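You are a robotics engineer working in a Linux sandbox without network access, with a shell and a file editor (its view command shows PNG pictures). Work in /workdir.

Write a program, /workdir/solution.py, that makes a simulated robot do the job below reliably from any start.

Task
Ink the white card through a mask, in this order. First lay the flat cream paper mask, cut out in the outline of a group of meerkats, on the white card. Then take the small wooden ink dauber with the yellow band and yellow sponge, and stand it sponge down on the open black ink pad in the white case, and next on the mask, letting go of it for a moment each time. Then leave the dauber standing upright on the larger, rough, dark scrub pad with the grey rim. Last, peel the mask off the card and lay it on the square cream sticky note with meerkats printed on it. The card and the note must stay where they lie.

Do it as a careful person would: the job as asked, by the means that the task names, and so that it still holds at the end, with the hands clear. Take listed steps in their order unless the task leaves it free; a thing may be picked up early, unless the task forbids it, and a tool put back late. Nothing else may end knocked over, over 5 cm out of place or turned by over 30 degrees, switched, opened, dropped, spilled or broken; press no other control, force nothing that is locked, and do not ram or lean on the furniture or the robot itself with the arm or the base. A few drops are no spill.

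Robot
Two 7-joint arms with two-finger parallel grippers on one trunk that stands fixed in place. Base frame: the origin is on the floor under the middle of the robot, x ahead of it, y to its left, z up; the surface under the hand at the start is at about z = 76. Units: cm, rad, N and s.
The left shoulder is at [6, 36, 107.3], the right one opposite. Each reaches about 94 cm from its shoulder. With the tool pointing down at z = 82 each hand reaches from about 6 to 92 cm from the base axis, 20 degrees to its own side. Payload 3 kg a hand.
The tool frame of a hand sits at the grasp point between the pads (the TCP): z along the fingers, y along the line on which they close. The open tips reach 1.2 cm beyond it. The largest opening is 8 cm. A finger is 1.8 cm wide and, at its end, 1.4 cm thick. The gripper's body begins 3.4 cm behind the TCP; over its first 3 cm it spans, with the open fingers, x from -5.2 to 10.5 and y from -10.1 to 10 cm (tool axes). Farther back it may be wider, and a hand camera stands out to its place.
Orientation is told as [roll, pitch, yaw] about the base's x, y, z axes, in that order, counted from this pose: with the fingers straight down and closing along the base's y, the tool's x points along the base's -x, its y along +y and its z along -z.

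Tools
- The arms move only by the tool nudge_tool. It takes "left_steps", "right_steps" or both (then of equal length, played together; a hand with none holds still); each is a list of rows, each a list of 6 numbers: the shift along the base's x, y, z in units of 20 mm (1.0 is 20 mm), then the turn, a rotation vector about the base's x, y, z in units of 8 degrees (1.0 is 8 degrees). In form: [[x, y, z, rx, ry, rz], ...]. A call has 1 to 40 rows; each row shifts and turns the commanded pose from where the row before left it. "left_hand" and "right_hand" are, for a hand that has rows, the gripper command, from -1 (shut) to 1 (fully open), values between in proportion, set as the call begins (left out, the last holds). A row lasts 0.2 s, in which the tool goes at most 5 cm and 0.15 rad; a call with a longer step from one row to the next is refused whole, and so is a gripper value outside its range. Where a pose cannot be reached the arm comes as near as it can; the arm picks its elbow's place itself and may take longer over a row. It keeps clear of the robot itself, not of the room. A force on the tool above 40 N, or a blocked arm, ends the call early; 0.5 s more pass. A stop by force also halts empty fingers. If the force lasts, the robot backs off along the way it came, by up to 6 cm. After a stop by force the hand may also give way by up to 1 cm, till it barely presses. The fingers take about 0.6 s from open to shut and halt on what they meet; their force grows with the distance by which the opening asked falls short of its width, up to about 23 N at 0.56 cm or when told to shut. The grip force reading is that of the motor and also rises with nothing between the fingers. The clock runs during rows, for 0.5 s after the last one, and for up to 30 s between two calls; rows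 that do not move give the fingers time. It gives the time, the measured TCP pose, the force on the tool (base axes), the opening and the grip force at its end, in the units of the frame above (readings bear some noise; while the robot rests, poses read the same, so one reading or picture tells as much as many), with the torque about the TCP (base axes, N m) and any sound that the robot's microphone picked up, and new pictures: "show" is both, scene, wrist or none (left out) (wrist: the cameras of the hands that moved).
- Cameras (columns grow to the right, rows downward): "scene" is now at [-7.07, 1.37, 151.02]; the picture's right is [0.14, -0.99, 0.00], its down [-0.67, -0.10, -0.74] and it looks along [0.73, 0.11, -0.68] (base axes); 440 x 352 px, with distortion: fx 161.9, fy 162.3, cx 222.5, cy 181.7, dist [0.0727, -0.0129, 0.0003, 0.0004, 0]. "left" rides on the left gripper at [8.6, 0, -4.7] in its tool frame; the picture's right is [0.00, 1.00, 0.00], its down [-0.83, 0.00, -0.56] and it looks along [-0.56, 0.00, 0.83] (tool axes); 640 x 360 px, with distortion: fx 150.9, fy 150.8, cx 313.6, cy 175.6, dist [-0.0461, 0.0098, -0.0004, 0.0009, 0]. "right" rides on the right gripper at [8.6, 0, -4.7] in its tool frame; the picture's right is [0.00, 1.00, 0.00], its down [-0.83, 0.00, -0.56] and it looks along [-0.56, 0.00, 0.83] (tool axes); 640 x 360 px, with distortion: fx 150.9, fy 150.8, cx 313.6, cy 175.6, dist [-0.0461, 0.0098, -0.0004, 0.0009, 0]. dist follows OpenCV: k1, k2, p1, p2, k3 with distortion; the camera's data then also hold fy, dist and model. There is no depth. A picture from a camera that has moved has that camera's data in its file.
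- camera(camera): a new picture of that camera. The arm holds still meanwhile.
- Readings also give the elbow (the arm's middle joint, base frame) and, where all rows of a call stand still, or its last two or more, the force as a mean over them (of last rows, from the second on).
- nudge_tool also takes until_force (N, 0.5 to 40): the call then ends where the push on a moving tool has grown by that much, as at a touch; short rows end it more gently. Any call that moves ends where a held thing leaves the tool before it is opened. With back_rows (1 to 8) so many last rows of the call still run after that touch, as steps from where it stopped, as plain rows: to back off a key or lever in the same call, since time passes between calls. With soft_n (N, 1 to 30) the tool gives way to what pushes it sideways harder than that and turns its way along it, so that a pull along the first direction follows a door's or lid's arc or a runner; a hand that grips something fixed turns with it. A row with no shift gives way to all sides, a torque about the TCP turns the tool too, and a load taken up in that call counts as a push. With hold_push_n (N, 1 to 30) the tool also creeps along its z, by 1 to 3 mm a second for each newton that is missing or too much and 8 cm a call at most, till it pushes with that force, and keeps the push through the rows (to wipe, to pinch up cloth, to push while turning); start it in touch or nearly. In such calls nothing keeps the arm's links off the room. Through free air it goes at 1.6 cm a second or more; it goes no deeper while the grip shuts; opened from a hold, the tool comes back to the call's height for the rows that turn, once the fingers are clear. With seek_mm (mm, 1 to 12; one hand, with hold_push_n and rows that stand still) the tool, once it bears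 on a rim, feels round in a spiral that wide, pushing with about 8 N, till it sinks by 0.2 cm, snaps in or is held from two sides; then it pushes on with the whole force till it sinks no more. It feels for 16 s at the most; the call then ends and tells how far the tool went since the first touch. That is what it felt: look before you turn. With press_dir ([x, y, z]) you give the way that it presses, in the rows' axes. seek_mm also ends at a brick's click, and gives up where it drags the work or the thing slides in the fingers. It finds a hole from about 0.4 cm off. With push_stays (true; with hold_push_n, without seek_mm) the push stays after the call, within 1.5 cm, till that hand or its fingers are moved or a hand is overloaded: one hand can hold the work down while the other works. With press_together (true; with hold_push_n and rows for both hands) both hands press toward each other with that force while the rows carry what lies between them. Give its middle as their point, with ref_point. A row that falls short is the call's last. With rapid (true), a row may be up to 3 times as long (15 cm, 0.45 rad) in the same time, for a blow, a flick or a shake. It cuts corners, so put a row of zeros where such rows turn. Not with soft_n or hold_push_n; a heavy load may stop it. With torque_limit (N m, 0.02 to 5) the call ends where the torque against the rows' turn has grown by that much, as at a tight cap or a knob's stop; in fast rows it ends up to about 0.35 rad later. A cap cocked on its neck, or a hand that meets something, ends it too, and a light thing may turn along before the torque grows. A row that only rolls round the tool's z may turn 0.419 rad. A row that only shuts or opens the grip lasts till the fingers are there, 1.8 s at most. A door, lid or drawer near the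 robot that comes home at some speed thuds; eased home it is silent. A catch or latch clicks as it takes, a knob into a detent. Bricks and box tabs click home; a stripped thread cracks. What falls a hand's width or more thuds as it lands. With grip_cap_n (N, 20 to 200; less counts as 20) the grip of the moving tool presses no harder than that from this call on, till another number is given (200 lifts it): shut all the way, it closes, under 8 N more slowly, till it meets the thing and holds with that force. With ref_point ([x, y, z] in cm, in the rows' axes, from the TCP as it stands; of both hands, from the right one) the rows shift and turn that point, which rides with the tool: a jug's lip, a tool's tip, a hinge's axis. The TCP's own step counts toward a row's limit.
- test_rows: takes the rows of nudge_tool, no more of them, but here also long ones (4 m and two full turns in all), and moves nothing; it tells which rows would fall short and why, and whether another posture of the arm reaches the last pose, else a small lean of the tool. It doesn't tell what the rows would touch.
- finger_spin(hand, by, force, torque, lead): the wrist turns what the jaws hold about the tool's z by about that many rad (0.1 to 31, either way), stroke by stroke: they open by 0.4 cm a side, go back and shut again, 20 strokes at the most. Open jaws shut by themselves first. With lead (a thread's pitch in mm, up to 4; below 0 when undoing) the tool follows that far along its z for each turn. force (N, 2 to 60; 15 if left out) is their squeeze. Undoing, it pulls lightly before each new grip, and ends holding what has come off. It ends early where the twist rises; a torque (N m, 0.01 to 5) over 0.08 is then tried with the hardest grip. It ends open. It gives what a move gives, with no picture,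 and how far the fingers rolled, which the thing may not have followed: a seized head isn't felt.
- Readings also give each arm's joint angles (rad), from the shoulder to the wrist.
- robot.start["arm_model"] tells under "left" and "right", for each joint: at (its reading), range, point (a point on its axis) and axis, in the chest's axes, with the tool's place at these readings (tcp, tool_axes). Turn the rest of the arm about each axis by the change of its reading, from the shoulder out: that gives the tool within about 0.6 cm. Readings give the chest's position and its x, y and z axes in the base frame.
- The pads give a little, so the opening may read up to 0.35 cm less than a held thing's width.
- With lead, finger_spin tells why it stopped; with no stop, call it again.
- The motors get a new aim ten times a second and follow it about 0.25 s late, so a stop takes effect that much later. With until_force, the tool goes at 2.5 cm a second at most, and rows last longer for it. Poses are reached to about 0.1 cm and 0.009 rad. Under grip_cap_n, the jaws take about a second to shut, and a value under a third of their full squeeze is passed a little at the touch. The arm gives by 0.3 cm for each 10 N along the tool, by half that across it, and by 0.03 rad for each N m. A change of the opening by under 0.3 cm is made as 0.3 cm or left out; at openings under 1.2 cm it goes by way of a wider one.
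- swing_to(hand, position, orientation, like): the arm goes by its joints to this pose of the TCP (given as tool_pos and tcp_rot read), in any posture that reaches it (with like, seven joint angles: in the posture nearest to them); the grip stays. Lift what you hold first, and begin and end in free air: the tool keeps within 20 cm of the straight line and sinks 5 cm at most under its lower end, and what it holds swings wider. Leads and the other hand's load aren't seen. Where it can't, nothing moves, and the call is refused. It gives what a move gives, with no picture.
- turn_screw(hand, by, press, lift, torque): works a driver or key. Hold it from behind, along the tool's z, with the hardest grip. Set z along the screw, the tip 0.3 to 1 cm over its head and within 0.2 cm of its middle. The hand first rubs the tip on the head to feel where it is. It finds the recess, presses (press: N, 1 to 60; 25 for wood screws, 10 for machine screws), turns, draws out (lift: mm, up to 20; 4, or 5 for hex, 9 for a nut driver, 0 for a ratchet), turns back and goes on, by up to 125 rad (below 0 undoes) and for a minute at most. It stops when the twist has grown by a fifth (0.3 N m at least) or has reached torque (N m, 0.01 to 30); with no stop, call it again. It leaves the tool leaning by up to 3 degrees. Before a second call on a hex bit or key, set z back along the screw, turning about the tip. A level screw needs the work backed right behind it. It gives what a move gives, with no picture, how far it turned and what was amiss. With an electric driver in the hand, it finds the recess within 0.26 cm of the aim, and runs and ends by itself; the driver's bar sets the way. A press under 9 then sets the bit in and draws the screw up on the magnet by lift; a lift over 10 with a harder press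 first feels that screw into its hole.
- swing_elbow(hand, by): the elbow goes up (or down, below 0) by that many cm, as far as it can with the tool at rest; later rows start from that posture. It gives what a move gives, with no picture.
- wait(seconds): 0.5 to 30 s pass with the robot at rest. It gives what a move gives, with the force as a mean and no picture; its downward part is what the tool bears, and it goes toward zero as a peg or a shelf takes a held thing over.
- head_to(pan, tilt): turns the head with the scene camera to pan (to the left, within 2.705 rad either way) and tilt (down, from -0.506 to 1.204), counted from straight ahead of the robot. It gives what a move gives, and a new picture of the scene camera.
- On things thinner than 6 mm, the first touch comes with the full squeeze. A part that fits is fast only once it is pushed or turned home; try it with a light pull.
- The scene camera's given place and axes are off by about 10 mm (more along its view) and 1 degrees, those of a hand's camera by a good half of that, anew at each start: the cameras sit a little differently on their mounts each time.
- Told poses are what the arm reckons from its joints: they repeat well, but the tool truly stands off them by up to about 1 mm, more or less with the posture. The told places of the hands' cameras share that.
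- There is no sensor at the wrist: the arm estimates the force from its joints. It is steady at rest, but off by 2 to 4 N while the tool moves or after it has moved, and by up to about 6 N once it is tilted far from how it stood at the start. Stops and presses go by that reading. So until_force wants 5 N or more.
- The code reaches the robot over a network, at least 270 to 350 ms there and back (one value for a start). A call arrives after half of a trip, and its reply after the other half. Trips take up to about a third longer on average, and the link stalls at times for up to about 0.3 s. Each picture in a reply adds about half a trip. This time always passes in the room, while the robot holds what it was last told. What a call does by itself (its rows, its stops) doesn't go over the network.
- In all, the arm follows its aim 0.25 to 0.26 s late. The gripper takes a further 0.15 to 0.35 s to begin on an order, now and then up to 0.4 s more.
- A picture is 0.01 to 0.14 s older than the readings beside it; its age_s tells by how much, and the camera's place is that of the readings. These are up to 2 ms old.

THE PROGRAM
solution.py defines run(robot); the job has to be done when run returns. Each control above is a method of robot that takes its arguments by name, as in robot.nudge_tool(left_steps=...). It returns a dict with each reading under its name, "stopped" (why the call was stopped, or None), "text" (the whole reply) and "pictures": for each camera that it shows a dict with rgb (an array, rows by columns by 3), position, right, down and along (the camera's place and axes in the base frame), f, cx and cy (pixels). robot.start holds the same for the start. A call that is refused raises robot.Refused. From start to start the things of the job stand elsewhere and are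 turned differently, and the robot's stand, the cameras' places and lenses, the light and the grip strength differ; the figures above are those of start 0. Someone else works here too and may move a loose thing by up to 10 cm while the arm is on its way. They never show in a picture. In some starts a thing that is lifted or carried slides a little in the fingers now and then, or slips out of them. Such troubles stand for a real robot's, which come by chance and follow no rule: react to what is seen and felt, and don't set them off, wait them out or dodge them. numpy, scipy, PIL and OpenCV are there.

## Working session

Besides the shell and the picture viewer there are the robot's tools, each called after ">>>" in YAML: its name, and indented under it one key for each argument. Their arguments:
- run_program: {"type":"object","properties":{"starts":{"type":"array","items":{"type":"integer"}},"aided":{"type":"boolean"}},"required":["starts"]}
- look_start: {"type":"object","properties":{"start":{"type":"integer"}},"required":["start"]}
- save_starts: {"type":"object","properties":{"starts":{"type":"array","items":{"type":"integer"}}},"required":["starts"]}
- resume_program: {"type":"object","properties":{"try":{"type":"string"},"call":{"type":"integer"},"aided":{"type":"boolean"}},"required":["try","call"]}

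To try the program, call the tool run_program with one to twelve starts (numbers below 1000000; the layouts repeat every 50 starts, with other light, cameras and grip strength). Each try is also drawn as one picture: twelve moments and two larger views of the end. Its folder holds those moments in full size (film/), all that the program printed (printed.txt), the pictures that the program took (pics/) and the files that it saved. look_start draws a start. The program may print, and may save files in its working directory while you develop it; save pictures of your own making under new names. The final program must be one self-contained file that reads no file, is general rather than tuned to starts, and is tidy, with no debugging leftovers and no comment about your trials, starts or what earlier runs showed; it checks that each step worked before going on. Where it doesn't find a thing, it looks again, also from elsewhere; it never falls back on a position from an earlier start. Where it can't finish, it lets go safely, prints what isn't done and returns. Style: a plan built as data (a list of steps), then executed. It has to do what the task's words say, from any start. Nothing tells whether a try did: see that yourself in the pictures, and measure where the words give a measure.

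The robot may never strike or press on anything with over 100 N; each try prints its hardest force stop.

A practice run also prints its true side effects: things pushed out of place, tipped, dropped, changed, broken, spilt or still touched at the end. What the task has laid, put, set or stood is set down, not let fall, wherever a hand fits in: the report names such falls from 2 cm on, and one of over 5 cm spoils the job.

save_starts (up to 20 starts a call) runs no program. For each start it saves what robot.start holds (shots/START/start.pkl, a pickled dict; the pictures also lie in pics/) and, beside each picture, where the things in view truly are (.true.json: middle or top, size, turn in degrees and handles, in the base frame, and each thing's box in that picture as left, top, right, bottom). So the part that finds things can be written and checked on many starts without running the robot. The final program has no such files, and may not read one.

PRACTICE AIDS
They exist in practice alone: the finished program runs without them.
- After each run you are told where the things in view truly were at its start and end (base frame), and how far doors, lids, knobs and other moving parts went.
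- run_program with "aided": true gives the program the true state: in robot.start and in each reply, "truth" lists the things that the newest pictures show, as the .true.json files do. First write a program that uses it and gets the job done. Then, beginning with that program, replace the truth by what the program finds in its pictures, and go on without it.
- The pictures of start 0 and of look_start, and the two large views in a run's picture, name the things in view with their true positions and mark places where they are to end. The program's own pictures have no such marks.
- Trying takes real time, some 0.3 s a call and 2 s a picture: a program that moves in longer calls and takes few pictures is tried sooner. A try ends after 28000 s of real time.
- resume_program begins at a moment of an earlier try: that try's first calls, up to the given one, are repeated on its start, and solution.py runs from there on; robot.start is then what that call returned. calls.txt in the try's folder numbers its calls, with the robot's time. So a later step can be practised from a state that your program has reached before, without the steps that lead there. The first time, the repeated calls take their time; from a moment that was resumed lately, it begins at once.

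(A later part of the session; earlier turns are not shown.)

```bash
cd /workdir; F() { sed -E 's/ q\[[^]]*\] e\[[^]]*\]//; s/stopped in (row [0-9]+) \([a-z ]*\): the force on the tool/\1/' | cut -c1-${1:-125}; }; awk '/== .* lay the mask on the card/,0' runs/076_start88/log.txt | sed -n '10,68p' | F 175
```

```text
#30 spot white card [55.79,0.48,76.33] -0.0 s0.64 T[55.9,0.5,76.3][5
  .31 t63 r2 [55.73,3.73,84.26] [-0.002,-0.002,1.571] F[2,0,-1] w3.99 g0  
  .32 t65 r4 [41.35,-2.05,84.11] [0.001,0.000,1.570] F[1,1,0] w3.99 g0  
  .33 t66 r2 [41.36,-2.10,83.56] [0.005,0.002,1.571] F[1,0,1] w3.99 g0  
  .34 t67 r1 [41.39,-2.11,83.48] [0.003,0.002,1.571] F[0,1,0] w3.99 g0  
#34 spot mask [41.35,-5.03,76.00] 0.2 s0.97 T[41.4,-5.0,76.0][
  .35 t69 r2 [41.37,-2.09,84.28] [0.003,0.002,1.571] F[2,0,-1] w3.99 g0  
  .36 t70 r2 [42.08,-5.43,84.13] [0.004,0.002,1.581] F[2,0,-1] w4.79 g0  
  .37 t72 r3 [42.06,-5.59,80.01] [-0.005,-0.003,1.571] F[1,-0,-0] w4.79 g0  
  .38 t73 r2 [42.18,-5.54,80.04] [-0.005,-0.003,1.572] F[2,-0,-0] w4.79 g0  
  .39 t74 r1 [42.18,-5.54,80.04] [-0.005,-0.003,1.572] F[1,-0,-0] w4.79 g0  
#39 hover [41.33,-5.01,76.00] 0.2 s0.96 reach 2.84 T[41.4,-5.0,76.0][40.0,-1.6,76.0,40.0,-8.4,76.0,43.9,-6.2,76.0,44.1,-5.1,76.0]76.0
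  .40 t75 r3 [42.05,-5.48,77.68] [0.014,0.002,1.581] F[2,0,-0] w4.79 g0  
  .41 t78 r14 [42.08,-5.50,77.27] [0.014,0.002,1.581] F[2,0,0] w4.79 g0 STOP row 7 changed by as much as was asked; the commanded pose now lies on the row's line, as far along
  .42 t80 r10 [41.15,-5.48,77.61] [0.014,0.002,1.581] F[1,0,-0] w4.79 g0  
  .43 t82 r4 [41.38,-5.50,78.59] [0.014,0.002,1.581] F[2,0,-1] w4.79 g0  
#43 tab 0.12 77.27
  .44 t83 r2 [42.12,-5.48,79.99] [0.000,0.005,1.571] F[1,1,-0] w4.79 g0  
  .45 t84 r1 [42.10,-5.49,80.01] [0.000,0.005,1.571] F[1,1,-0] w4.79 g0  
#45 hover [41.31,-5.00,76.00] 0.1 s0.96 reach 2.22 T[41.4,-5.0,76.0][40.0,-1.6,76.0,40.0,-8.4,76.0,43.6,-6.2,76.2,43.5,-5.1,76.2]76.2
  .46 t86 r3 [43.47,-5.46,78.48] [-0.002,-0.004,1.573] F[1,1,1] w1.39 g0  
  .47 t87 r4 [43.46,-5.47,78.49] [-0.002,-0.004,1.573] F[1,1,1] w1.39 g0  
  .48 t89 r4 [43.39,-5.56,77.44] [-0.002,-0.004,1.573] F[1,0,0] w1.39 g0  
  .49 t91 r4 [43.38,-5.54,77.45] [0.000,0.005,1.573] F[1,1,0] w0.79 g0  
  .50 t93 r4 [43.38,-5.54,77.45] [0.000,0.005,1.573] F[1,1,0] w0.40 g0  
  .51 t95 r4 [43.38,-5.55,77.46] [0.000,0.005,1.573] F[1,1,0] w0.00 g15  
  .52 t96 r4 [43.38,-5.54,77.46] [0.000,0.005,1.573] F[1,1,0] w0.00 g15  
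  .53 t98 r4 [43.38,-5.54,77.45] [0.000,0.005,1.573] F[1,1,0] w0.40 g0  
  .54 t100 r4 [43.38,-5.55,77.46] [0.000,0.005,1.573] F[1,1,0] w0.00 g15  
  .55 t102 r4 [43.38,-5.55,77.46] [0.000,0.005,1.573] F[1,1,0] w0.00 g15  
  .56 t103 r4 [43.37,-5.55,77.45] [-0.002,0.000,1.573] F[1,1,0] w0.40 g0  
  .57 t105 r4 [43.37,-5.55,77.46] [-0.002,0.000,1.573] F[1,1,1] w0.00 g15  
  .58 t107 r4 [43.37,-5.55,77.45] [-0.002,0.000,1.573] F[1,1,1] w0.00 g15  
  .59 t113 r26 [39.75,-5.52,83.71] [-0.002,0.000,1.573] F[2,1,-0] w0.00 g16  
  .60 t114 r1 [39.76,-5.53,83.69] [-0.002,0.000,1.573] F[2,0,-1] w0.00 g15  
#60 took [39.76,-5.53,83.69] w0.00 T[39.2,-4.7,80.5][38.4,-1.1,80.0,38.1,-7.8,79.2,39.8,-6.2,82.2,39.7,-5.1,82.5]82.5
  .61 t115 r2 [39.73,-5.53,84.17] [-0.002,0.000,1.574] F[2,1,-1] w0.00 g15  
  .62 t118 r8 [55.86,3.49,84.12] [0.002,0.002,1.574] F[1,-0,-1] w0.00 g15  
  .63 t119 r2 [55.82,3.50,83.87] [-0.002,0.000,1.573] F[1,-0,-0] w0.00 g14  
  .64 t120 r1 [55.83,3.50,83.90] [-0.002,0.000,1.573] F[1,-0,-0] w0.00 g15  
#64 spot white card [55.79,0.48,76.33] -0.0 s0.50 T[55.9,0.5,76.3][5
  .65 t122 r5 [52.71,-8.57,84.88] [-0.002,-0.002,1.574] F[2,0,-0] w0.00 g15  
  .66 t126 l14 [60.75,6.40,84.27] [-0.052,0.831,1.531] F[0,0,-0] w1.16 g0  
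  .67 t128 l4 [60.84,6.31,78.81] [-0.056,0.831,1.527] F[1,-2,-0] w1.16 g0  
  .68 t132 l33 [60.84,6.32,77.94] [-0.054,0.831,1.527] F[0,-4,2] w1.16 g0 STOP row 19 changed by as much as was asked; the commanded pose now lies on the row's line, as far al
  .69 t134 l6 [60.85,6.32,77.92] [-0.054,0.832,1.529] F[-0,-3,6] w1.16 g0  
  .70 t136 r4 [55.68,-1.18,84.14] [0.002,0.005,1.573] F[-0,-1,-0] w0.00 g15  
  .71 t137 r2 [55.67,-1.18,81.67] [0.000,0.002,1.573] F[1,0,-0] w0.00 g15  
  .72 t139 r4 [55.66,-1.22,80.18] [0.000,0.002,1.573] F[0,0,-0] w0.00 g15  
  .73 t142 r12 [57.14,-1.24,77.97] [0.000,0.002,1.573] F[1,1,1] w0.00 g15  
  .74 t144 r4 [57.11,-1.23,77.97] [0.000,-0.003,1.565] F[1,0,0] w0.40 g0  
  .75 t146 r4 [57.10,-1.23,77.98] [-0.002,-0.003,1.565] F[1,0,0] w0.99 g0  
  .76 t148 r4 [57.09,-1.22,77.99] [-0.002,-0.003,1.565] F[1,0,0] w3.00 g0  
  .77 t149 r4 [57.11,-1.29,83.08] [-0.002,-0.003,1.565] F[1,0,-1] w3.00 g0  
  .78 t151 r5 [52.77,-8.48,84.90] [-0.002,-0.005,1.567] F[1,1,-0] w3.00 g0  
  .79 t153 l5 [60.76,6.29,83.97] [-0.056,0.831,1.527] F[0,0,-1] w1.16 g0  
  .80 t157 l14 [42.03,38.07,99.96] [-0.004,-0.002,-0.002] F[0,-0,0] w1.16 g0  
  .81 t158 r3 [55.11,2.35,84.19] [0.003,0.002,1.573] F[1,1,-0] w3.00 g0  
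  .82 t159 r2 [55.10,2.18,83.84] [0.003,0.000,1.573] F[0,1,1] w3.00 g0  
```

```bash
cd /workdir; awk '/== .* scrub pad/,0' runs/076_start84/log.txt | grep '^#' | head -12 | cut -c1-100; grep -h 'took.*w0.0[0-3]' runs/0[4-7]*/log.txt | cut -c1-170; grep -h 'took' runs/0[5-7]*/log.txt | wc -l
```

```text
#183 calib [9.05,0.19,-5.12,0.00] wood 0.14
#185 spot scrub pad none T[24.5,10.4,76.6] 
#187 spot scrub pad none T[24.5,10.4,76.6] 
#189 spot scrub pad none T[24.5,10.4,76.6] 
#193 spot scrub pad none T[24.5,10.4,76.6] 
#197 spot scrub pad none T[24.5,10.4,76.6] 
#199 spot scrub pad none T[24.5,10.4,76.6] 
#201 spot scrub pad none T[24.5,10.4,76.6] 
#204 spot scrub pad none T[24.5,10.4,76.6] 
#207 spot scrub pad none T[24.5,10.4,76.6] 
#209 spot scrub pad none T[24.5,10.4,76.6] 
#211 spot scrub pad none T[24.5,10.4,76.6] 
#47 took [39.73,-5.39,83.63] w0.03 T[38.8,-5.1,80.7][37.4,-1.8,80.0,38.0,-8.5,79.9,39.9,-6.2,82.6,39.9,-5.1,82.6]82.6
#51 took [39.78,4.55,83.68] w0.00 T[38.9,4.9,80.7][37.6,8.3,80.0,38.1,1.5,79.8,39.8,3.9,82.5,39.8,5.0,82.5]82.5
#61 took [54.65,-5.46,83.65] w0.00 T[53.5,-4.9,81.1][52.6,-1.4,80.5,51.9,-8.1,80.4,54.6,-6.3,82.5,54.6,-5.2,82.5]82.5
#60 took [54.71,-5.50,83.62] w0.00 T[53.8,-5.1,80.8][52.5,-1.7,80.1,52.8,-8.4,79.8,54.7,-6.3,82.4,54.7,-5.2,82.5]82.5
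#84 took [44.95,-5.60,83.65] w0.03 T[43.8,-5.1,80.7][42.8,-1.7,79.9,42.8,-8.4,79.8,44.9,-6.2,82.6,44.9,-5.1,82.6]82.6
#75 took [44.97,-5.47,83.63] w0.00 T[44.2,-5.0,80.4][43.3,-1.6,79.5,43.2,-8.4,79.5,45.0,-6.2,82.3,45.0,-5.1,82.4]82.5
#60 took [39.76,-5.53,83.69] w0.00 T[39.2,-4.7,80.5][38.4,-1.1,80.0,38.1,-7.8,79.2,39.8,-6.2,82.2,39.7,-5.1,82.5]82.5
95
```

```bash
cd /workdir; ls; wc -l src/*.py; cat src/a_head.py
```

```text
dev
layouts.txt
pics
runs
shots
solution.py
src
src_v1
src_v2
src_v3
src_v4
src_v5
start0
tl.py
  117 src/a_head.py
  285 src/b_vision.py
  168 src/c_hand.py
  445 src/d_job.py
   20 src/y_probe.py
   36 src/y_rim.py
   53 src/z_dev.py
 1124 total
"""Ink a card through a paper mask with a two-armed robot.

Lengths are in cm, angles in rad, all in the robot's base frame. Things are found with the hand
cameras, whose mounts are first corrected against the fingertips. The mask is handled by its
faces only: a fingertip turns up the tall meerkat's head, and that tab is pinched.
"""
import contextlib
import math
from dataclasses import dataclass, replace

import cv2
import numpy as np
from scipy import ndimage, optimize
from scipy.spatial.transform import Rotation

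TABLE = 76.0
PAPER = TABLE + 0.33            # top of the card and the note, which lie on the grid pad
FINGER_TIP = 1.18               # how far the fingertips reach beyond the tool's centre point
CRUISE = TABLE + 8.2            # hand height at which even a held thing clears the others
# Distances from the shoulder's axis with the fingers down: the least, an easy one, the most.
CRAMPED, ROOMY, REACH = 29.0, 35.0, 79.0
UP = np.array([0.0, 0.0, 1.0])
FINGERS_DOWN = np.diag([-1.0, 1.0, -1.0])

# The mask's outline about its middle; x runs from the straight base to the tall meerkat's head.
MASK_OUTLINE = np.array([
    (-1.4, -3.38), (-0.9, -3.33), (-0.39, -2.82), (0.6, -2.61), (0.78, -2.4), (0.81, -1.95),
    (0.63, -1.8), (0.24, -1.95), (-0.57, -1.83), (-0.6, -1.44), (-0.21, -1.0), (0.51, -0.87),
    (1.29, -1.14), (1.68, -0.84), (2.04, -0.84), (2.55, -1.05), (2.8, -0.45), (2.67, -0.09),
    (2.4, -0.14), (1.41, 0.09), (1.23, 0.27), (1.23, 0.84), (0.72, 0.84), (0.42, 1.02),
    (0.27, 1.32), (0.24, 1.8), (0.57, 2.28), (0.45, 2.97), (0.21, 3.03), (-0.15, 2.61),
    (-0.48, 2.55), (-0.66, 3.09), (-0.96, 3.39), (-1.4, 3.34)])
MASK_BASE, HEAD_TIP, HEAD_Y = -1.4, 2.75, -0.5
INK_SPOT = (0.0, -0.35)         # on the mask, with the sponge's rim reaching through to the card
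CARD_SPOT = (-0.7, -1.2)        # on the card, leaving the other hand room to hold its corner
CARD_CORNER = (5.0, 5.9)
NOTE_FLAT = -1.1                # the middle of the note's flat part; its far end curls up

# The dauber from its sponge up: height, radius and yellowness.
DAUBER_PROFILE = np.array([
    (0.0, 0.9, 1.0), (0.1, 0.97, 1.0), (0.62, 0.97, 1.0), (0.68, 1.02, 0.5), (1.1, 1.0, 0.5),
    (1.6, 0.6, 0.5), (2.8, 0.58, 0.5), (3.95, 0.87, 0.5), (4.0, 0.89, 1.0), (4.6, 0.86, 1.0),
    (4.65, 0.8, 0.5), (5.0, 0.45, 0.5)])
DAUBER_MIDDLE, DAUBER_BAND, DAUBER_RADIUS = 2.5, 4.3, 0.95
DAUBER_GRIP = 4.0               # height of the grasp above the sponge


@dataclass(frozen=True)
class Patch:
    """A rectangle that stands out from its surroundings in one layer of a picture."""
    name: str
    size: tuple
    z: float
    layer: str
    contrast: float


CARD = Patch("white card", (10.2, 12.7), PAPER, "light", 0.045)
NOTE = Patch("sticky note", (7.6, 7.6), PAPER, "blue", -0.055)
INK_PAD = Patch("ink pad", (9.0, 6.5), TABLE + 2.6, "light", -1.0)
SCRUB_PAD = Patch("scrub pad", (14.0, 9.5), TABLE + 1.4, "light", -0.8)
PATCHES = {patch.name: patch for patch in (CARD, NOTE, INK_PAD, SCRUB_PAD)}
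PAPERS = (CARD.name, NOTE.name)
MASK, DAUBER, SPARE_SPOT = "mask", "dauber", "spare spot"


class Setback(Exception):
    """An attempt did not work out; the step may be tried again."""


class Refusal(Setback):
    """The robot would not make a move."""


class Slip(Setback):
    """What a hand held has left its fingers, about over `point`."""

    def __init__(self, thing, point):
        super().__init__(f"the {thing} slipped out of the fingers")
        self.thing, self.point = thing, point


def turn(angle):
    return Rotation.from_euler("z", angle).as_matrix()


def wrap(angle, middle=0.0, period=2 * math.pi):
    return (angle - middle + period / 2) % period - period / 2 + middle


@dataclass
class Place:
    """Where a thing lies or stands, and how well the picture bore that out."""
    at: np.ndarray
    heading: float = 0.0
    score: float = 1.0
    fallen: bool = False
    slope: float = 0.0          # of a fallen dauber that has one end up on something

    def point(self, x, y, z=0.0):
        """Base-frame points from coordinates in the thing's own frame."""
        return self.at + np.stack(np.broadcast_arrays(x, y, z), -1) @ turn(self.heading).T

    def along(self, length):
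        """The point on the ground line of a fallen dauber that far from its middle."""
        return self.point(length * math.cos(self.slope), 0, length * math.sin(self.slope))

    def reversed(self):
        return replace(self, heading=self.heading + math.pi, slope=-self.slope)

    def own(self, point):
        return (np.asarray(point) - self.at) @ turn(self.heading)

    def distance(self, other):
        return float(np.linalg.norm(self.at[:2] - other.at[:2]))
```

```bash
cd /workdir; cat src/b_vision.py
```

```text
# ---------------------------------------------------------------- seeing

class View:
    """A hand camera's picture together with the geometry that it was taken in."""

    def __init__(self, picture, tcp, tool, opening, mount):
        self.picture, self.tcp, self.tool, self.opening = picture, tcp, tool, opening
        red, green, blue = np.moveaxis(picture["rgb"].astype(np.float32) + 6.0, -1, 0)
        self.layers = {"light": np.log((red + green + blue) / 3), "blue": np.log(blue / red),
                       "yellow": np.log(np.minimum(red, green) / blue)}
        self.set_mount(mount)

    def set_mount(self, mount):
        """Put the camera at a place in the tool frame, with a roll about its line of sight."""
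        if mount is None:
            mount = np.append((self.picture["position"] - self.tcp) @ self.tool, 0.0)
        told = np.array([self.picture[axis] for axis in ("right", "down", "along")], float)
        self.mount, self.eye = mount, self.tcp + self.tool @ mount[:3]
        self.axes = turn(mount[3]) @ told

    def project(self, points):
        lens = self.picture
        ray = (np.asarray(points, float) - self.eye) @ self.axes.T
        depth = np.maximum(ray[..., 2], 1e-3)
        x, y = ray[..., 0] / depth, ray[..., 1] / depth
        k1, k2, p1, p2, k3 = lens["dist"]
        r2 = np.minimum(x * x + y * y, 9.0)
        radial = 1 + r2 * (k1 + r2 * (k2 + r2 * k3))
        u = lens["f"] * (x * radial + 2 * p1 * x * y + p2 * (r2 + 2 * x * x)) + lens["cx"]
        v = lens["fy"] * (y * radial + p1 * (r2 + 2 * y * y) + 2 * p2 * x * y) + lens["cy"]
        return np.stack([u, v], -1)

    def unproject(self, pixel, z):
        """The point at height z that shows at this pixel."""
        lens = self.picture
        matrix = np.array([[lens["f"], 0, lens["cx"]], [0, lens["fy"], lens["cy"]], [0, 0, 1]])
        flat = cv2.undistortPoints(np.array([[pixel]], float), matrix, np.asarray(lens["dist"]))
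        ray = np.append(flat.ravel(), 1.0) @ self.axes
        return self.eye + ray * (z - self.eye[2]) / min(ray[2], -1e-3)

    def pad_marks(self):
        """For each finger pad, the column of its inner side and the row of its tip."""
        half = self.opening / 2
        return np.array([(self.project(self.tcp + self.tool @ [-0.9, side * half, 0.6])[0],
                          self.project(self.tcp + self.tool @ [0.9, side * (half + 0.5), 0.92])[1])
                         for side in (-1, 1)])

    def clear(self, pixels):
        """Which pixels lie in the picture and are not hidden by the hand."""
        (left, tip), (right, _) = self.pad_marks()
        u, v = pixels[..., 0], pixels[..., 1]
        outside = np.maximum(left - u, u - right)
        lowest = np.where(outside < -4, tip + 45, tip - 4 + np.clip(outside - 35, 0, 45))
        return (u > 1) & (u < self.picture["rgb"].shape[1] - 2) & (v > 1) & (v < lowest)

    def sample(self, layer, points):
        """A layer's values at these points, and whether each of them is in sight."""
        pixels = self.project(points)
        values = ndimage.map_coordinates(self.layers[layer], [pixels[..., 1], pixels[..., 0]],
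                                         order=1, mode="nearest")
        return values, self.clear(pixels)


def lattice(half_x, half_y, step):
    return np.meshgrid(*(step * np.arange(-round(half / step), round(half / step) + 1)
                         for half in (half_x, half_y)), indexing="ij")


def edge_along(profile, start, way):
    """Where a brightness profile, followed out of a dark area near `start`, is half way up."""
    near = np.arange(start - 4, start + 5)
    steepest = near[np.argmax(way * np.gradient(profile)[near])]
    span = steepest + way * np.arange(-3, 4)
    rising = np.maximum.accumulate(profile[span])
    return float(np.interp((rising[0] + rising[-1]) / 2, rising, span))


def find_mount(view):
    """The camera's mount as the black finger pads show it, or None if they are not distinct."""
    grey = np.exp(view.layers["light"])
    dark = cv2.GaussianBlur(grey, (0, 0), 0.8) < 0.47 * np.percentile(grey[195:275, 230:400], 60)
    labels, count = ndimage.label(ndimage.binary_opening(dark, np.ones((7, 7))))
    blobs = [np.nonzero(labels == k) for k in range(1, count + 1)]
    marks = []
    for side, (column, row) in zip((-1, 1), view.pad_marks()):
        near = [(v, u) for v, u in blobs if 250 < len(u) < 1400
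                and math.hypot(u.mean() - column - 9 * side, v.mean() - row - 18) < 36]
        if len(near) != 1:
            return None
        v, u = near[0]
        inner = u.max() if side < 0 else u.min()
        tip = edge_along(grey[:, inner + side * np.arange(5, 13)].mean(1), v.min(), -1)
        marks.append((edge_along(grey[round(tip) + np.arange(10, 18)].mean(0), inner, -side), tip))

    def misfit(mount):
        view.set_mount(mount)
        return np.append(view.pad_marks() - marks, 15 * mount[3])

    return optimize.least_squares(misfit, view.mount).x


def find_patch(view, patch, around, radius):
    """The best place for a rectangle whose four sides all show the patch's contrast."""
    step, blur = 0.2, 0.25
    half = np.array(patch.size) / 2
    x, y = lattice(*[radius + np.hypot(*half) + 1] * 2, step)
    sides = np.round(half / step).astype(int)

    def best_at(heading):
        frame = Place(np.array([*around[:2], patch.z]), heading)
        values, seen = view.sample(patch.layer, frame.point(x, y))
        seen = ndimage.minimum_filter(seen, 5)
        slopes = [ndimage.gaussian_filter(values, blur / step, order) * 3 * blur / step
                  / patch.contrast for order in ((1, 0), (0, 1))]
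        weight = seen * np.exp(-(ndimage.maximum_filter(np.hypot(*slopes), 5) / 5) ** 2)
        support = []
        for axis, slope in enumerate(slopes):
            line = ndimage.uniform_filter1d(np.tanh(slope) * weight, 2 * sides[1 - axis], 1 - axis)
            support += [np.roll(line, sides[axis], axis), -np.roll(line, -sides[axis], axis)]
        score = (np.min(support, 0) + np.mean(support, 0)) / 2 * (np.hypot(x, y) <= radius)
        k = np.unravel_index(np.argmax(score), score.shape)
        return Place(frame.point(x[k], y[k]), heading, float(score[k]))

    period = math.pi / 2 if half[0] == half[1] else math.pi
    found = max(map(best_at, np.arange(-period / 2, period / 2, period / 30)), key=score_of)
    return max(map(best_at, found.heading + np.radians(np.arange(-3, 4))), key=score_of)


def score_of(place):
    return place.score


def mask_stencil(x, y, blur):
    """The mask's softened silhouette at points of its own frame, and the points near it."""
    step, half = 0.04, 150
    shape = np.zeros((2 * half + 1,) * 2, np.uint8)
    cv2.fillPoly(shape, [np.round(MASK_OUTLINE[:, ::-1] / step + half).astype(np.int32)], 1)
    depth = (ndimage.distance_transform_edt(shape) - ndimage.distance_transform_edt(1 - shape))
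    depth = ndimage.map_coordinates(depth * step, [x / step + half, y / step + half],
                                    order=1, mode="nearest")
    return 0.5 + 0.5 * np.tanh(depth / blur), depth > -0.9


def find_mask(view, z, contrast, around, radius):
    """The mask lying flat at height z, where it is bluer than its ground by about `contrast`."""
    step = 0.2
    frame = Place(np.array([*around[:2], z]))
    x, y = lattice(radius + 5, radius + 5, step)
    values, seen = view.sample("blue", frame.point(x, y))
    values, seen = (values / contrast).astype(np.float32), seen.astype(np.float32)
    headings = np.radians(np.arange(-180, 180, 12))
    tx, ty = lattice(5, 5, step)
    cos, sin = np.cos(headings)[:, None, None], np.sin(headings)[:, None, None]
    best = Place(frame.at, 0.0, -1.0)
    for heading, shape, near in zip(headings, *mask_stencil(cos * tx + sin * ty,
                                                            cos * ty - sin * tx, 0.25)):
        mean = (near / near.sum()).astype(np.float32)
        pattern = (mean * (shape - shape[near].mean()) / shape[near].std()).astype(np.float32)
        spread = cv2.filter2D(values ** 2, -1, mean) - cv2.filter2D(values, -1, mean) ** 2
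        score = cv2.filter2D(values, -1, pattern) / np.sqrt(np.maximum(spread, 0) + 0.02)
        score *= (cv2.filter2D(seen, -1, mean) > 0.8) & (np.hypot(x, y) <= radius)
        k = np.unravel_index(np.argmax(score), score.shape)
        if score[k] > best.score:
            best = Place(frame.point(x[k], y[k]), heading, float(score[k]))
    return fit_mask(view, contrast, best) if best.score > 0.5 else best


def fit_mask(view, contrast, guess):
    """Refine the mask's place on its outline, leaving out the head, which may be turned up."""
    x, y = lattice(4.0, 4.4, 0.08)
    shape, near = mask_stencil(x, y, 0.15)
    near &= (x < 1.8) & view.sample("blue", guess.point(x, y))[1]
    if near.sum() < 2000:
        return Place(guess.at, guess.heading, 0.0)
    x, y = x[near], y[near]
    terms = np.column_stack([shape[near], np.ones_like(x), x, y])
    solver = np.linalg.pinv(terms)

    def explain(change):
        place = Place(guess.point(change[0], change[1]), guess.heading + change[2] / 3)
        values = view.sample("blue", place.point(x, y))[0] / contrast
        weights = solver @ values
        signal = max(weights[0], 0.0) * terms[:, 0].std()
        place.score = signal / math.sqrt(signal ** 2 + np.var(values - terms @ weights) + 0.005)
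        return place

    simplex = np.vstack([np.zeros(3), 0.2 * np.eye(3)])
    fit = optimize.minimize(lambda change: -explain(change).score, simplex[0], method="Nelder-Mead",
                            options={"initial_simplex": simplex, "xatol": 0.004, "fatol": 1e-4})
    return explain(fit.x)


def head_reach(view, contrast, mask):
    """How far the head reaches along the mask's x: less than HEAD_TIP if it is turned up."""
    along = np.arange(0.8, 3.6, 0.02)
    x, y = np.meshgrid(along, HEAD_Y + np.linspace(-0.2, 0.2, 9), indexing="ij")
    profile = view.sample("blue", mask.point(x, y))[0].mean(1) / contrast
    level = (np.median(profile[along < 1.6]) + np.median(profile[along > 3.1])) / 2
    return float(along[0] + 0.02 * np.count_nonzero(profile > level))


def shading(view, place):
    """How dark print and ink make the paper round a place."""
    values = view.sample("light", place.point(*lattice(1.2, 2.4, 0.1)))[0]
    return ndimage.gaussian_filter(np.percentile(values, 80) - values, 3)


def draw_dauber(view, foot, axis):
    """How yellow the dauber would show: a picture cut-out and its upper left pixel."""
    heights = np.arange(0.0, 5.01, 0.1)
    radii, shades = (np.interp(heights, DAUBER_PROFILE[:, 0], DAUBER_PROFILE[:, k]) for k in (1, 2))
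    angles = np.linspace(0, 2 * math.pi, 20, endpoint=False)
    ring = np.column_stack([np.cos(angles), np.sin(angles)]) @ np.linalg.svd([axis])[2][1:]
    discs = view.project(foot + heights[:, None, None] * axis + radii[:, None, None] * ring)
    margin = 2 + 0.3 * np.ptp(discs[0], axis=0).max()
    corner = np.floor(discs.min((0, 1)) - margin).astype(int)
    size = np.minimum(np.ceil(discs.max((0, 1)) + margin).astype(int) - corner, 200)
    canvas = np.zeros(3 * size[::-1], np.float32)
    for k in np.argsort(heights * np.dot(view.eye - foot, axis)):
        outline = np.round((discs[k] - corner) * 3 + 1).astype(np.int32)
        cv2.fillConvexPoly(canvas, outline, float(shades[k]))
    small = cv2.resize(canvas, tuple(int(n) for n in size), interpolation=cv2.INTER_AREA)
    return cv2.GaussianBlur(small, (0, 0), 1.0), corner


def match_dauber(view, yellow, place):
    """Slide the drawn dauber over the picture near a place; gives the place where it fits best."""
    axis = place.along(1) - place.at if place.fallen else UP
    start = place.along(-DAUBER_MIDDLE) + DAUBER_RADIUS * UP if place.fallen else place.at
    foot, border, score = start, 220, 0.0
    padded = cv2.copyMakeBorder(yellow, *[border] * 4, cv2.BORDER_CONSTANT, value=0)
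    for reach in (12, 3):
        band = view.project(foot + DAUBER_BAND * axis)
        if not view.clear(band):
            return replace(place, score=0.0)
        drawn, corner = draw_dauber(view, foot, axis)
        left, top = np.maximum(corner + border - reach, 0)
        height, width = np.array(drawn.shape) + 2 * reach
        window = padded[top:top + height, left:left + width]
        gain = cv2.matchTemplate(window, drawn, cv2.TM_CCOEFF) / (drawn.var() * drawn.size + 1e-6)
        scores = cv2.matchTemplate(window, drawn, cv2.TM_CCOEFF_NORMED) * np.clip(gain / 0.5, 0, 1)
        scores = cv2.resize(scores, None, fx=5, fy=5, interpolation=cv2.INTER_CUBIC)
        _, score, _, peak = cv2.minMaxLoc(scores)
        band = band + (np.array(peak) - 2) / 5 - reach
        foot = view.unproject(band, foot[2] + DAUBER_BAND * axis[2]) - DAUBER_BAND * axis
    return replace(place, at=place.at + foot - start, score=float(score))


def yellow_spots(view, wood):
    """How much yellower than the table's wood each pixel is, up to 1, and where that peaks."""
    yellow = np.clip(view.layers["yellow"] - wood - 0.03, 0, None).astype(np.float32) / 0.3
    lit = np.clip((np.exp(view.layers["light"]) - 25) / 20, 0, 1)
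    smooth = cv2.GaussianBlur(yellow * lit, (0, 0), 1.2)
    rows, columns = np.nonzero((smooth == ndimage.maximum_filter(smooth, 9)) & (smooth > 0.5))
    spots = np.column_stack([columns, rows]).astype(float)
    return np.minimum(yellow, 1) * lit, spots[view.clear(spots)]


def find_dauber(view, wood, ground, around, radius):
    """The dauber, standing or fallen; `ground` gives the height of what lies under a point."""
    yellow, spots = yellow_spots(view, wood)

    def under(spot, height):
        for z in (INK_PAD.z, SCRUB_PAD.z, PAPER, TABLE):
            point = view.unproject(spot, z + height) - height * UP
            if ground(point) >= z:
                break
        return point

    guesses = []
    for spot in spots:
        guesses.append(Place(under(spot, DAUBER_BAND)))
        end = under(spot, DAUBER_RADIUS)
        for heading in np.radians(np.arange(0, 360, 20)):
            for drop in {0.0, end[2] - ground(Place(end, heading).point(-3.5, 0))}:
                lying = Place(end, heading, fallen=True, slope=math.asin(drop / 4))
                guesses.append(replace(lying, at=lying.along(DAUBER_MIDDLE - DAUBER_BAND)))
    best = max((match_dauber(view, yellow, guess) for guess in guesses
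                if np.linalg.norm(guess.at[:2] - around[:2]) < radius),
               key=score_of, default=Place(around, score=0.0))
    if best.fallen:
        best = max((match_dauber(view, yellow, replace(way, heading=way.heading + change))
                    for way in (best, best.reversed())
                    for change in np.radians(np.arange(-12, 13, 3))), key=score_of)
    return best
```

```bash
cd /workdir; cat src/c_hand.py; cat src/z_dev.py
```

```text
# ---------------------------------------------------------------- moving

def facing(yaw, lean=0.0):
    """The tool with its fingers down, turned by `yaw` and leaning over to its camera's side."""
    return turn(yaw) @ FINGERS_DOWN @ Rotation.from_euler("y", -lean).as_matrix()


class Hand:
    """One arm with its gripper and its camera."""

    def __init__(self, robot, side):
        self.robot, self.side, self.reply = robot, side, robot.start
        self.outward = 1 if side == "left" else -1
        self.yaw = -self.outward * math.pi / 2      # at work the camera looks in from outside
        self.mount = self.wood = self.load = None

    @property
    def at(self):
        return np.array(self.reply[self.side + "_tool_pos"], float)

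    @property
    def tool(self):
        angles = self.reply[self.side + "_tcp_rot"]
        return Rotation.from_euler("xyz", angles).as_matrix() @ FINGERS_DOWN

    @property
    def opening(self):
        return float(self.reply[self.side + "_gripper_width"])

    def yaw_of(self, tool):
        """A tool's yaw, counted within the one full turn that the wrist allows."""
        return wrap(math.atan2(-tool[0, 1], tool[1, 1]), -self.outward * math.pi / 3)

    def look(self):
        self.play([np.zeros(3)], show="wrist")
        picture = self.reply["pictures"][self.side]
        return View(picture, self.at, self.tool, self.opening, self.mount)

    def bearing(self, point):
        """A point's distance and direction from the shoulder's axis."""
        x, y = point[0] - 6.0, point[1] - 36.0 * self.outward
        return math.hypot(x, y), math.atan2(y, x)

    def within_reach(self, point, least=0.0):
        """The nearest point that is neither too far from the shoulder nor nearer than `least`."""
        distance, direction = self.bearing(point)
        return point + (np.clip(distance, least, REACH) - distance) * turn(direction)[:, 0]

    def stance(self, point, lean=0.0):
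        """The tool for work at a point; near the shoulder a lean puts the wrist beyond it."""
        if not lean:
            return facing(self.yaw)
        distance, direction = self.bearing(point)
        return facing(direction if distance < ROOMY else -self.yaw, lean)

    def command(self, control, **options):
        """Call a control that moves this arm, and heed a slip or a stop that was not asked for."""
        try:
            self.reply = control(**options)
        except self.robot.Refused as refusal:
            raise Refusal(f"a move was refused: {refusal}") from refusal
        stop = self.reply["stopped"] or ""
        if self.load and "left the tool" in stop or self.load == DAUBER and self.opening < 0.8:
            thing, self.load = self.load, None
            raise Slip(thing, np.append(self.at[:2], TABLE))
        if stop and "until_force" not in options:
            raise Setback(f"the {self.side} hand was {stop}")

    def play(self, shifts, spin=(0, 0, 0), opening=None, **options):
        """Run one row for each shift, sharing out the rotation vector `spin` among them."""
        share = np.asarray(spin) / len(shifts) / math.radians(8)
        options[self.side + "_steps"] = [[*map(float, np.asarray(shift) / 2), *map(float, share)]
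                                         for shift in shifts]
        if opening is not None:
            options[self.side + "_hand"] = opening / 4 - 1
        self.command(self.robot.nudge_tool, **options)

    def is_at(self, point, tool, within):
        askew = Rotation.from_matrix(tool @ self.tool.T).magnitude()
        return np.linalg.norm(point - self.at) < within and askew < 0.1

    def move(self, to, tool=None, opening=None, pace=4.0, within=0.3):
        """Go straight to a pose, at most `pace` cm a row; tells whether the hand got there."""
        tool = self.tool if tool is None else tool
        for share in (1.0, 0.7, 0.7):
            shift = share * (to - self.at)
            spin = share * Rotation.from_matrix(tool @ self.tool.T).as_rotvec()
            rows = math.ceil(max(np.linalg.norm(shift) / pace, np.linalg.norm(spin) / 0.13, 2))
            rows = min(rows, 40)
            self.play([shift / rows] * rows, spin, opening)
            if self.is_at(to, tool, within):
                return True
        return False

    def rise(self, height):
        if self.at[2] < height - 0.3:
            self.move(np.append(self.at[:2], height), pace=1.5, within=1.0)

    def untwist(self):
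        """Bring the elbow back over the arm if work near the shoulder has swung it aside."""
        if abs(self.reply[self.side + "_joint angles"][2]) < 0.7:
            return
        self.rise(CRUISE + (3 if self.load else 7))
        shoulder = -self.outward * self.bearing(self.at)[1]
        wrist = shoulder + self.outward * self.yaw_of(self.tool)
        with contextlib.suppress(Refusal):
            self.command(self.robot.swing_to, hand=self.side, position=self.at.tolist(),
                         orientation=self.reply[self.side + "_tcp_rot"],
                         like=[shoulder, 0.0, 0.0, 2.4, 0.0, 0.8, wrist])

    def travel(self, to, tool, opening=None):
        """Go to a pose over the top of everything on the table, turning only where the arm has
        room for it; tells whether the hand got there."""
        self.rise(CRUISE)
        over = np.append(to[:2], max(to[2], CRUISE))
        start, end = self.within_reach(self.at, ROOMY), self.within_reach(over, ROOMY)
        first, last = self.yaw_of(self.tool), self.yaw_of(tool)
        shares = np.linspace(0, 1, math.ceil(abs(last - first) / 2.0) + 1)[1:-1]
        turning = [(start + share * (end - start), facing(first + share * (last - first)))
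                   for share in shares]
        for point, pose in [(start, self.tool), *turning, (end, tool), (over, tool)]:
            if not self.is_at(point, pose, 1.0):
                self.move(point, pose, opening, 2.5 if self.load else 4.0, within=1.0)
            if point is start:
                self.untwist()
        return self.is_at(over, tool, 1.0) and (
            to[2] >= CRUISE or self.move(to, tool, opening, pace=1.5))

    def arrive(self, to, tool, opening=None):
        if not self.travel(to, tool, opening):
            raise Setback(f"the {self.side} hand does not reach {np.round(to, 1)}")

    def grip(self, *openings, force=200):
        for opening in openings:
            self.play([np.zeros(3)] * 4, opening=opening, grip_cap_n=force)

    def pinch(self):
        """Shut the fingers gently on paper, and anew if that leaves no gap between them."""
        for _ in range(3):
            self.grip(0.5, 0.0, 0.0, force=20)
            if self.opening > 0.02:
                return

    def release(self, *openings):
        self.load = None
        self.grip(*openings)

    def touch(self, depth, ease=0.0, pace=0.125):
        """Sink until something is felt, then ease off upward."""
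        rows = min(math.ceil(depth / pace), 38)
        self.play([-depth / rows * UP] * rows + [np.zeros(3)] * 2, until_force=5)
        if not self.reply["stopped"]:
            raise Setback(f"the {self.side} hand felt nothing under it")
        if ease:
            self.play([ease / 2 * UP] * 2)

    def press(self, force, rows, stays=False):
        """For some rows, creep down to a push of this force and keep it up."""
        self.play([np.zeros(3)] * rows, hold_push_n=force, press_dir=[0, 0, -1], push_stays=stays)

    def look_from(self, point, yaw):
        self.travel(self.within_reach(np.array(point, float), CRAMPED), facing(yaw))
        return self.look()

    def park(self):
        self.travel(np.array([42, 38 * self.outward, 100]), facing(0))




# ---- development wrapper
import pickle, builtins, time
_log = open('log.txt', 'w'); _truth = {}; _rec = []; _n = [0]
def L(*a): _log.write(' '.join(str(x) for x in a) + '\n'); _log.flush()
def print(*a): L('!!', *a); builtins.print(*a)
def f2(v, d=2): return '[' + ','.join('%.*f' % (d, x) for x in np.ravel(v)) + ']'
_NM = {'mask': 'flat meerkat mask', 'white card': 'white stamped card', 'sticky note': 'stamped sticky note', 'dauber': 'yellow ink dauber', 'ink pad': 'black ink pad', 'scrub pad': 'stamp scrub pad'}
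def TT(name):
    t = _truth.get(_NM[name])
    if not t: return ''
    if 'own_corners' in t: return 'T' + f2(t['centre'], 1) + f2(t['own_corners'], 1) + str(t['top_z'])
    return 'T' + f2(t['centre'], 1) + ' tilt ' + str(t.get('tilt'))
class _Robot:
    def __init__(s, r): s.r = r; s.start = r.start; s.Refused = r.Refused; s.note(r.start)
    def note(s, x):
        t = x.get('truth')
        if t:
            for y in (t.get('things', t) if isinstance(t, dict) else t): _truth[y['name']] = y
    def __getattr__(s, name):
        def call(**kw):
            x = getattr(s.r, name)(**kw); _n[0] += 1; s.note(x)
            if name in ('nudge_tool', 'swing_to'):
                h = kw.get('hand') or ('left' if 'left_steps' in kw else 'right')
                L('  .%d t%.0f %s%s' % (_n[0], x['clock'], h[0], len(kw[h + '_steps']) if name == 'nudge_tool' else 'SWING'), f2(x[h + '_tool_pos']), f2(x[h + '_tcp_rot'], 3), 'F' + f2(x[h + '_contact_force'], 0), 'w%.2f g%.0f' % (x[h + '_gripper_width'], x[h + '_gripper_force']), 'q' + f2(x[h + '_joint angles'], 1), 'e' + f2(x[h + '_elbow'], 0), ('STOP ' + x['stopped']) if x['stopped'] else '', ('SOUND ' + str(x['sound'])) if x.get('sound') else '')
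            return x
        return call
def _wrap(cls, name, say):
    f = getattr(cls, name)
    def g(s, *a, **k):
        r = f(s, *a, **k); say(s, a, r); return r
    setattr(cls, name, g)
def _look(s, a, v):
    _rec.append(dict(n=_n[0], cam=s.side, pic=v.picture, tcp=v.tcp, tool=v.tool, w=v.opening, mount=s.mount, wood=s.wood, truth={k: _truth.get(n) for k, n in _NM.items()}))
_wrap(Hand, 'look', _look)
def _P(p): return 'none' if p is None else '%s %.1f s%.2f%s' % (f2(p.at), math.degrees(p.heading), p.score, ' FALLEN' if p.fallen else '')
_wrap(Job, 'spot', lambda s, a, r: L('#%d spot' % _n[0], a[0], _P(r), TT(a[0])[:18] if a[0] != 'dauber' else TT(a[0])))
_wrap(Job, 'hover', lambda s, a, r: L('#%d hover' % _n[0], _P(r[0]), 'reach %.2f' % r[1], TT('mask')))
_wrap(Job, 'calibrate', lambda s, a, r: L('#%d calib' % _n[0], f2(s.hand.mount), 'wood %.2f' % s.hand.wood))
_wrap(Job, 'take_mask', lambda s, a, r: L('#%d took' % _n[0], f2(s.hand.at), 'w%.2f' % s.hand.opening, TT('mask')))
_wrap(Job, 'raise_tab', lambda s, a, r: L('#%d tab' % _n[0], a[1], r))
_wrap(Job, 'straddle', lambda s, a, r: L('#%d straddle' % _n[0], r, '%.2f' % (s.hand.at[2] - a[0][2])))
_wrap(Job, 'take_dauber', lambda s, a, r: L('#%d gripped' % _n[0], 'w%.2f' % s.hand.opening))
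_sh = []; _shading = shading
def shading(*a): _sh.append(_shading(*a)); return _sh[-1]
_carry = carry_out
def carry_out(job, step):
    L('== %d' % _n[0], step.text); r = _carry(job, step); L('   ', TT('mask'), TT('white card')[:43], TT('dauber'), 'blot %.2f' % ((_sh[-1] - _sh[-2]).max() if len(_sh) > 1 else -1)); return r
_run = run
def run(robot):
    try: _run(_Robot(robot))
    finally: pickle.dump(_rec, open('rec.pkl', 'wb'))
```

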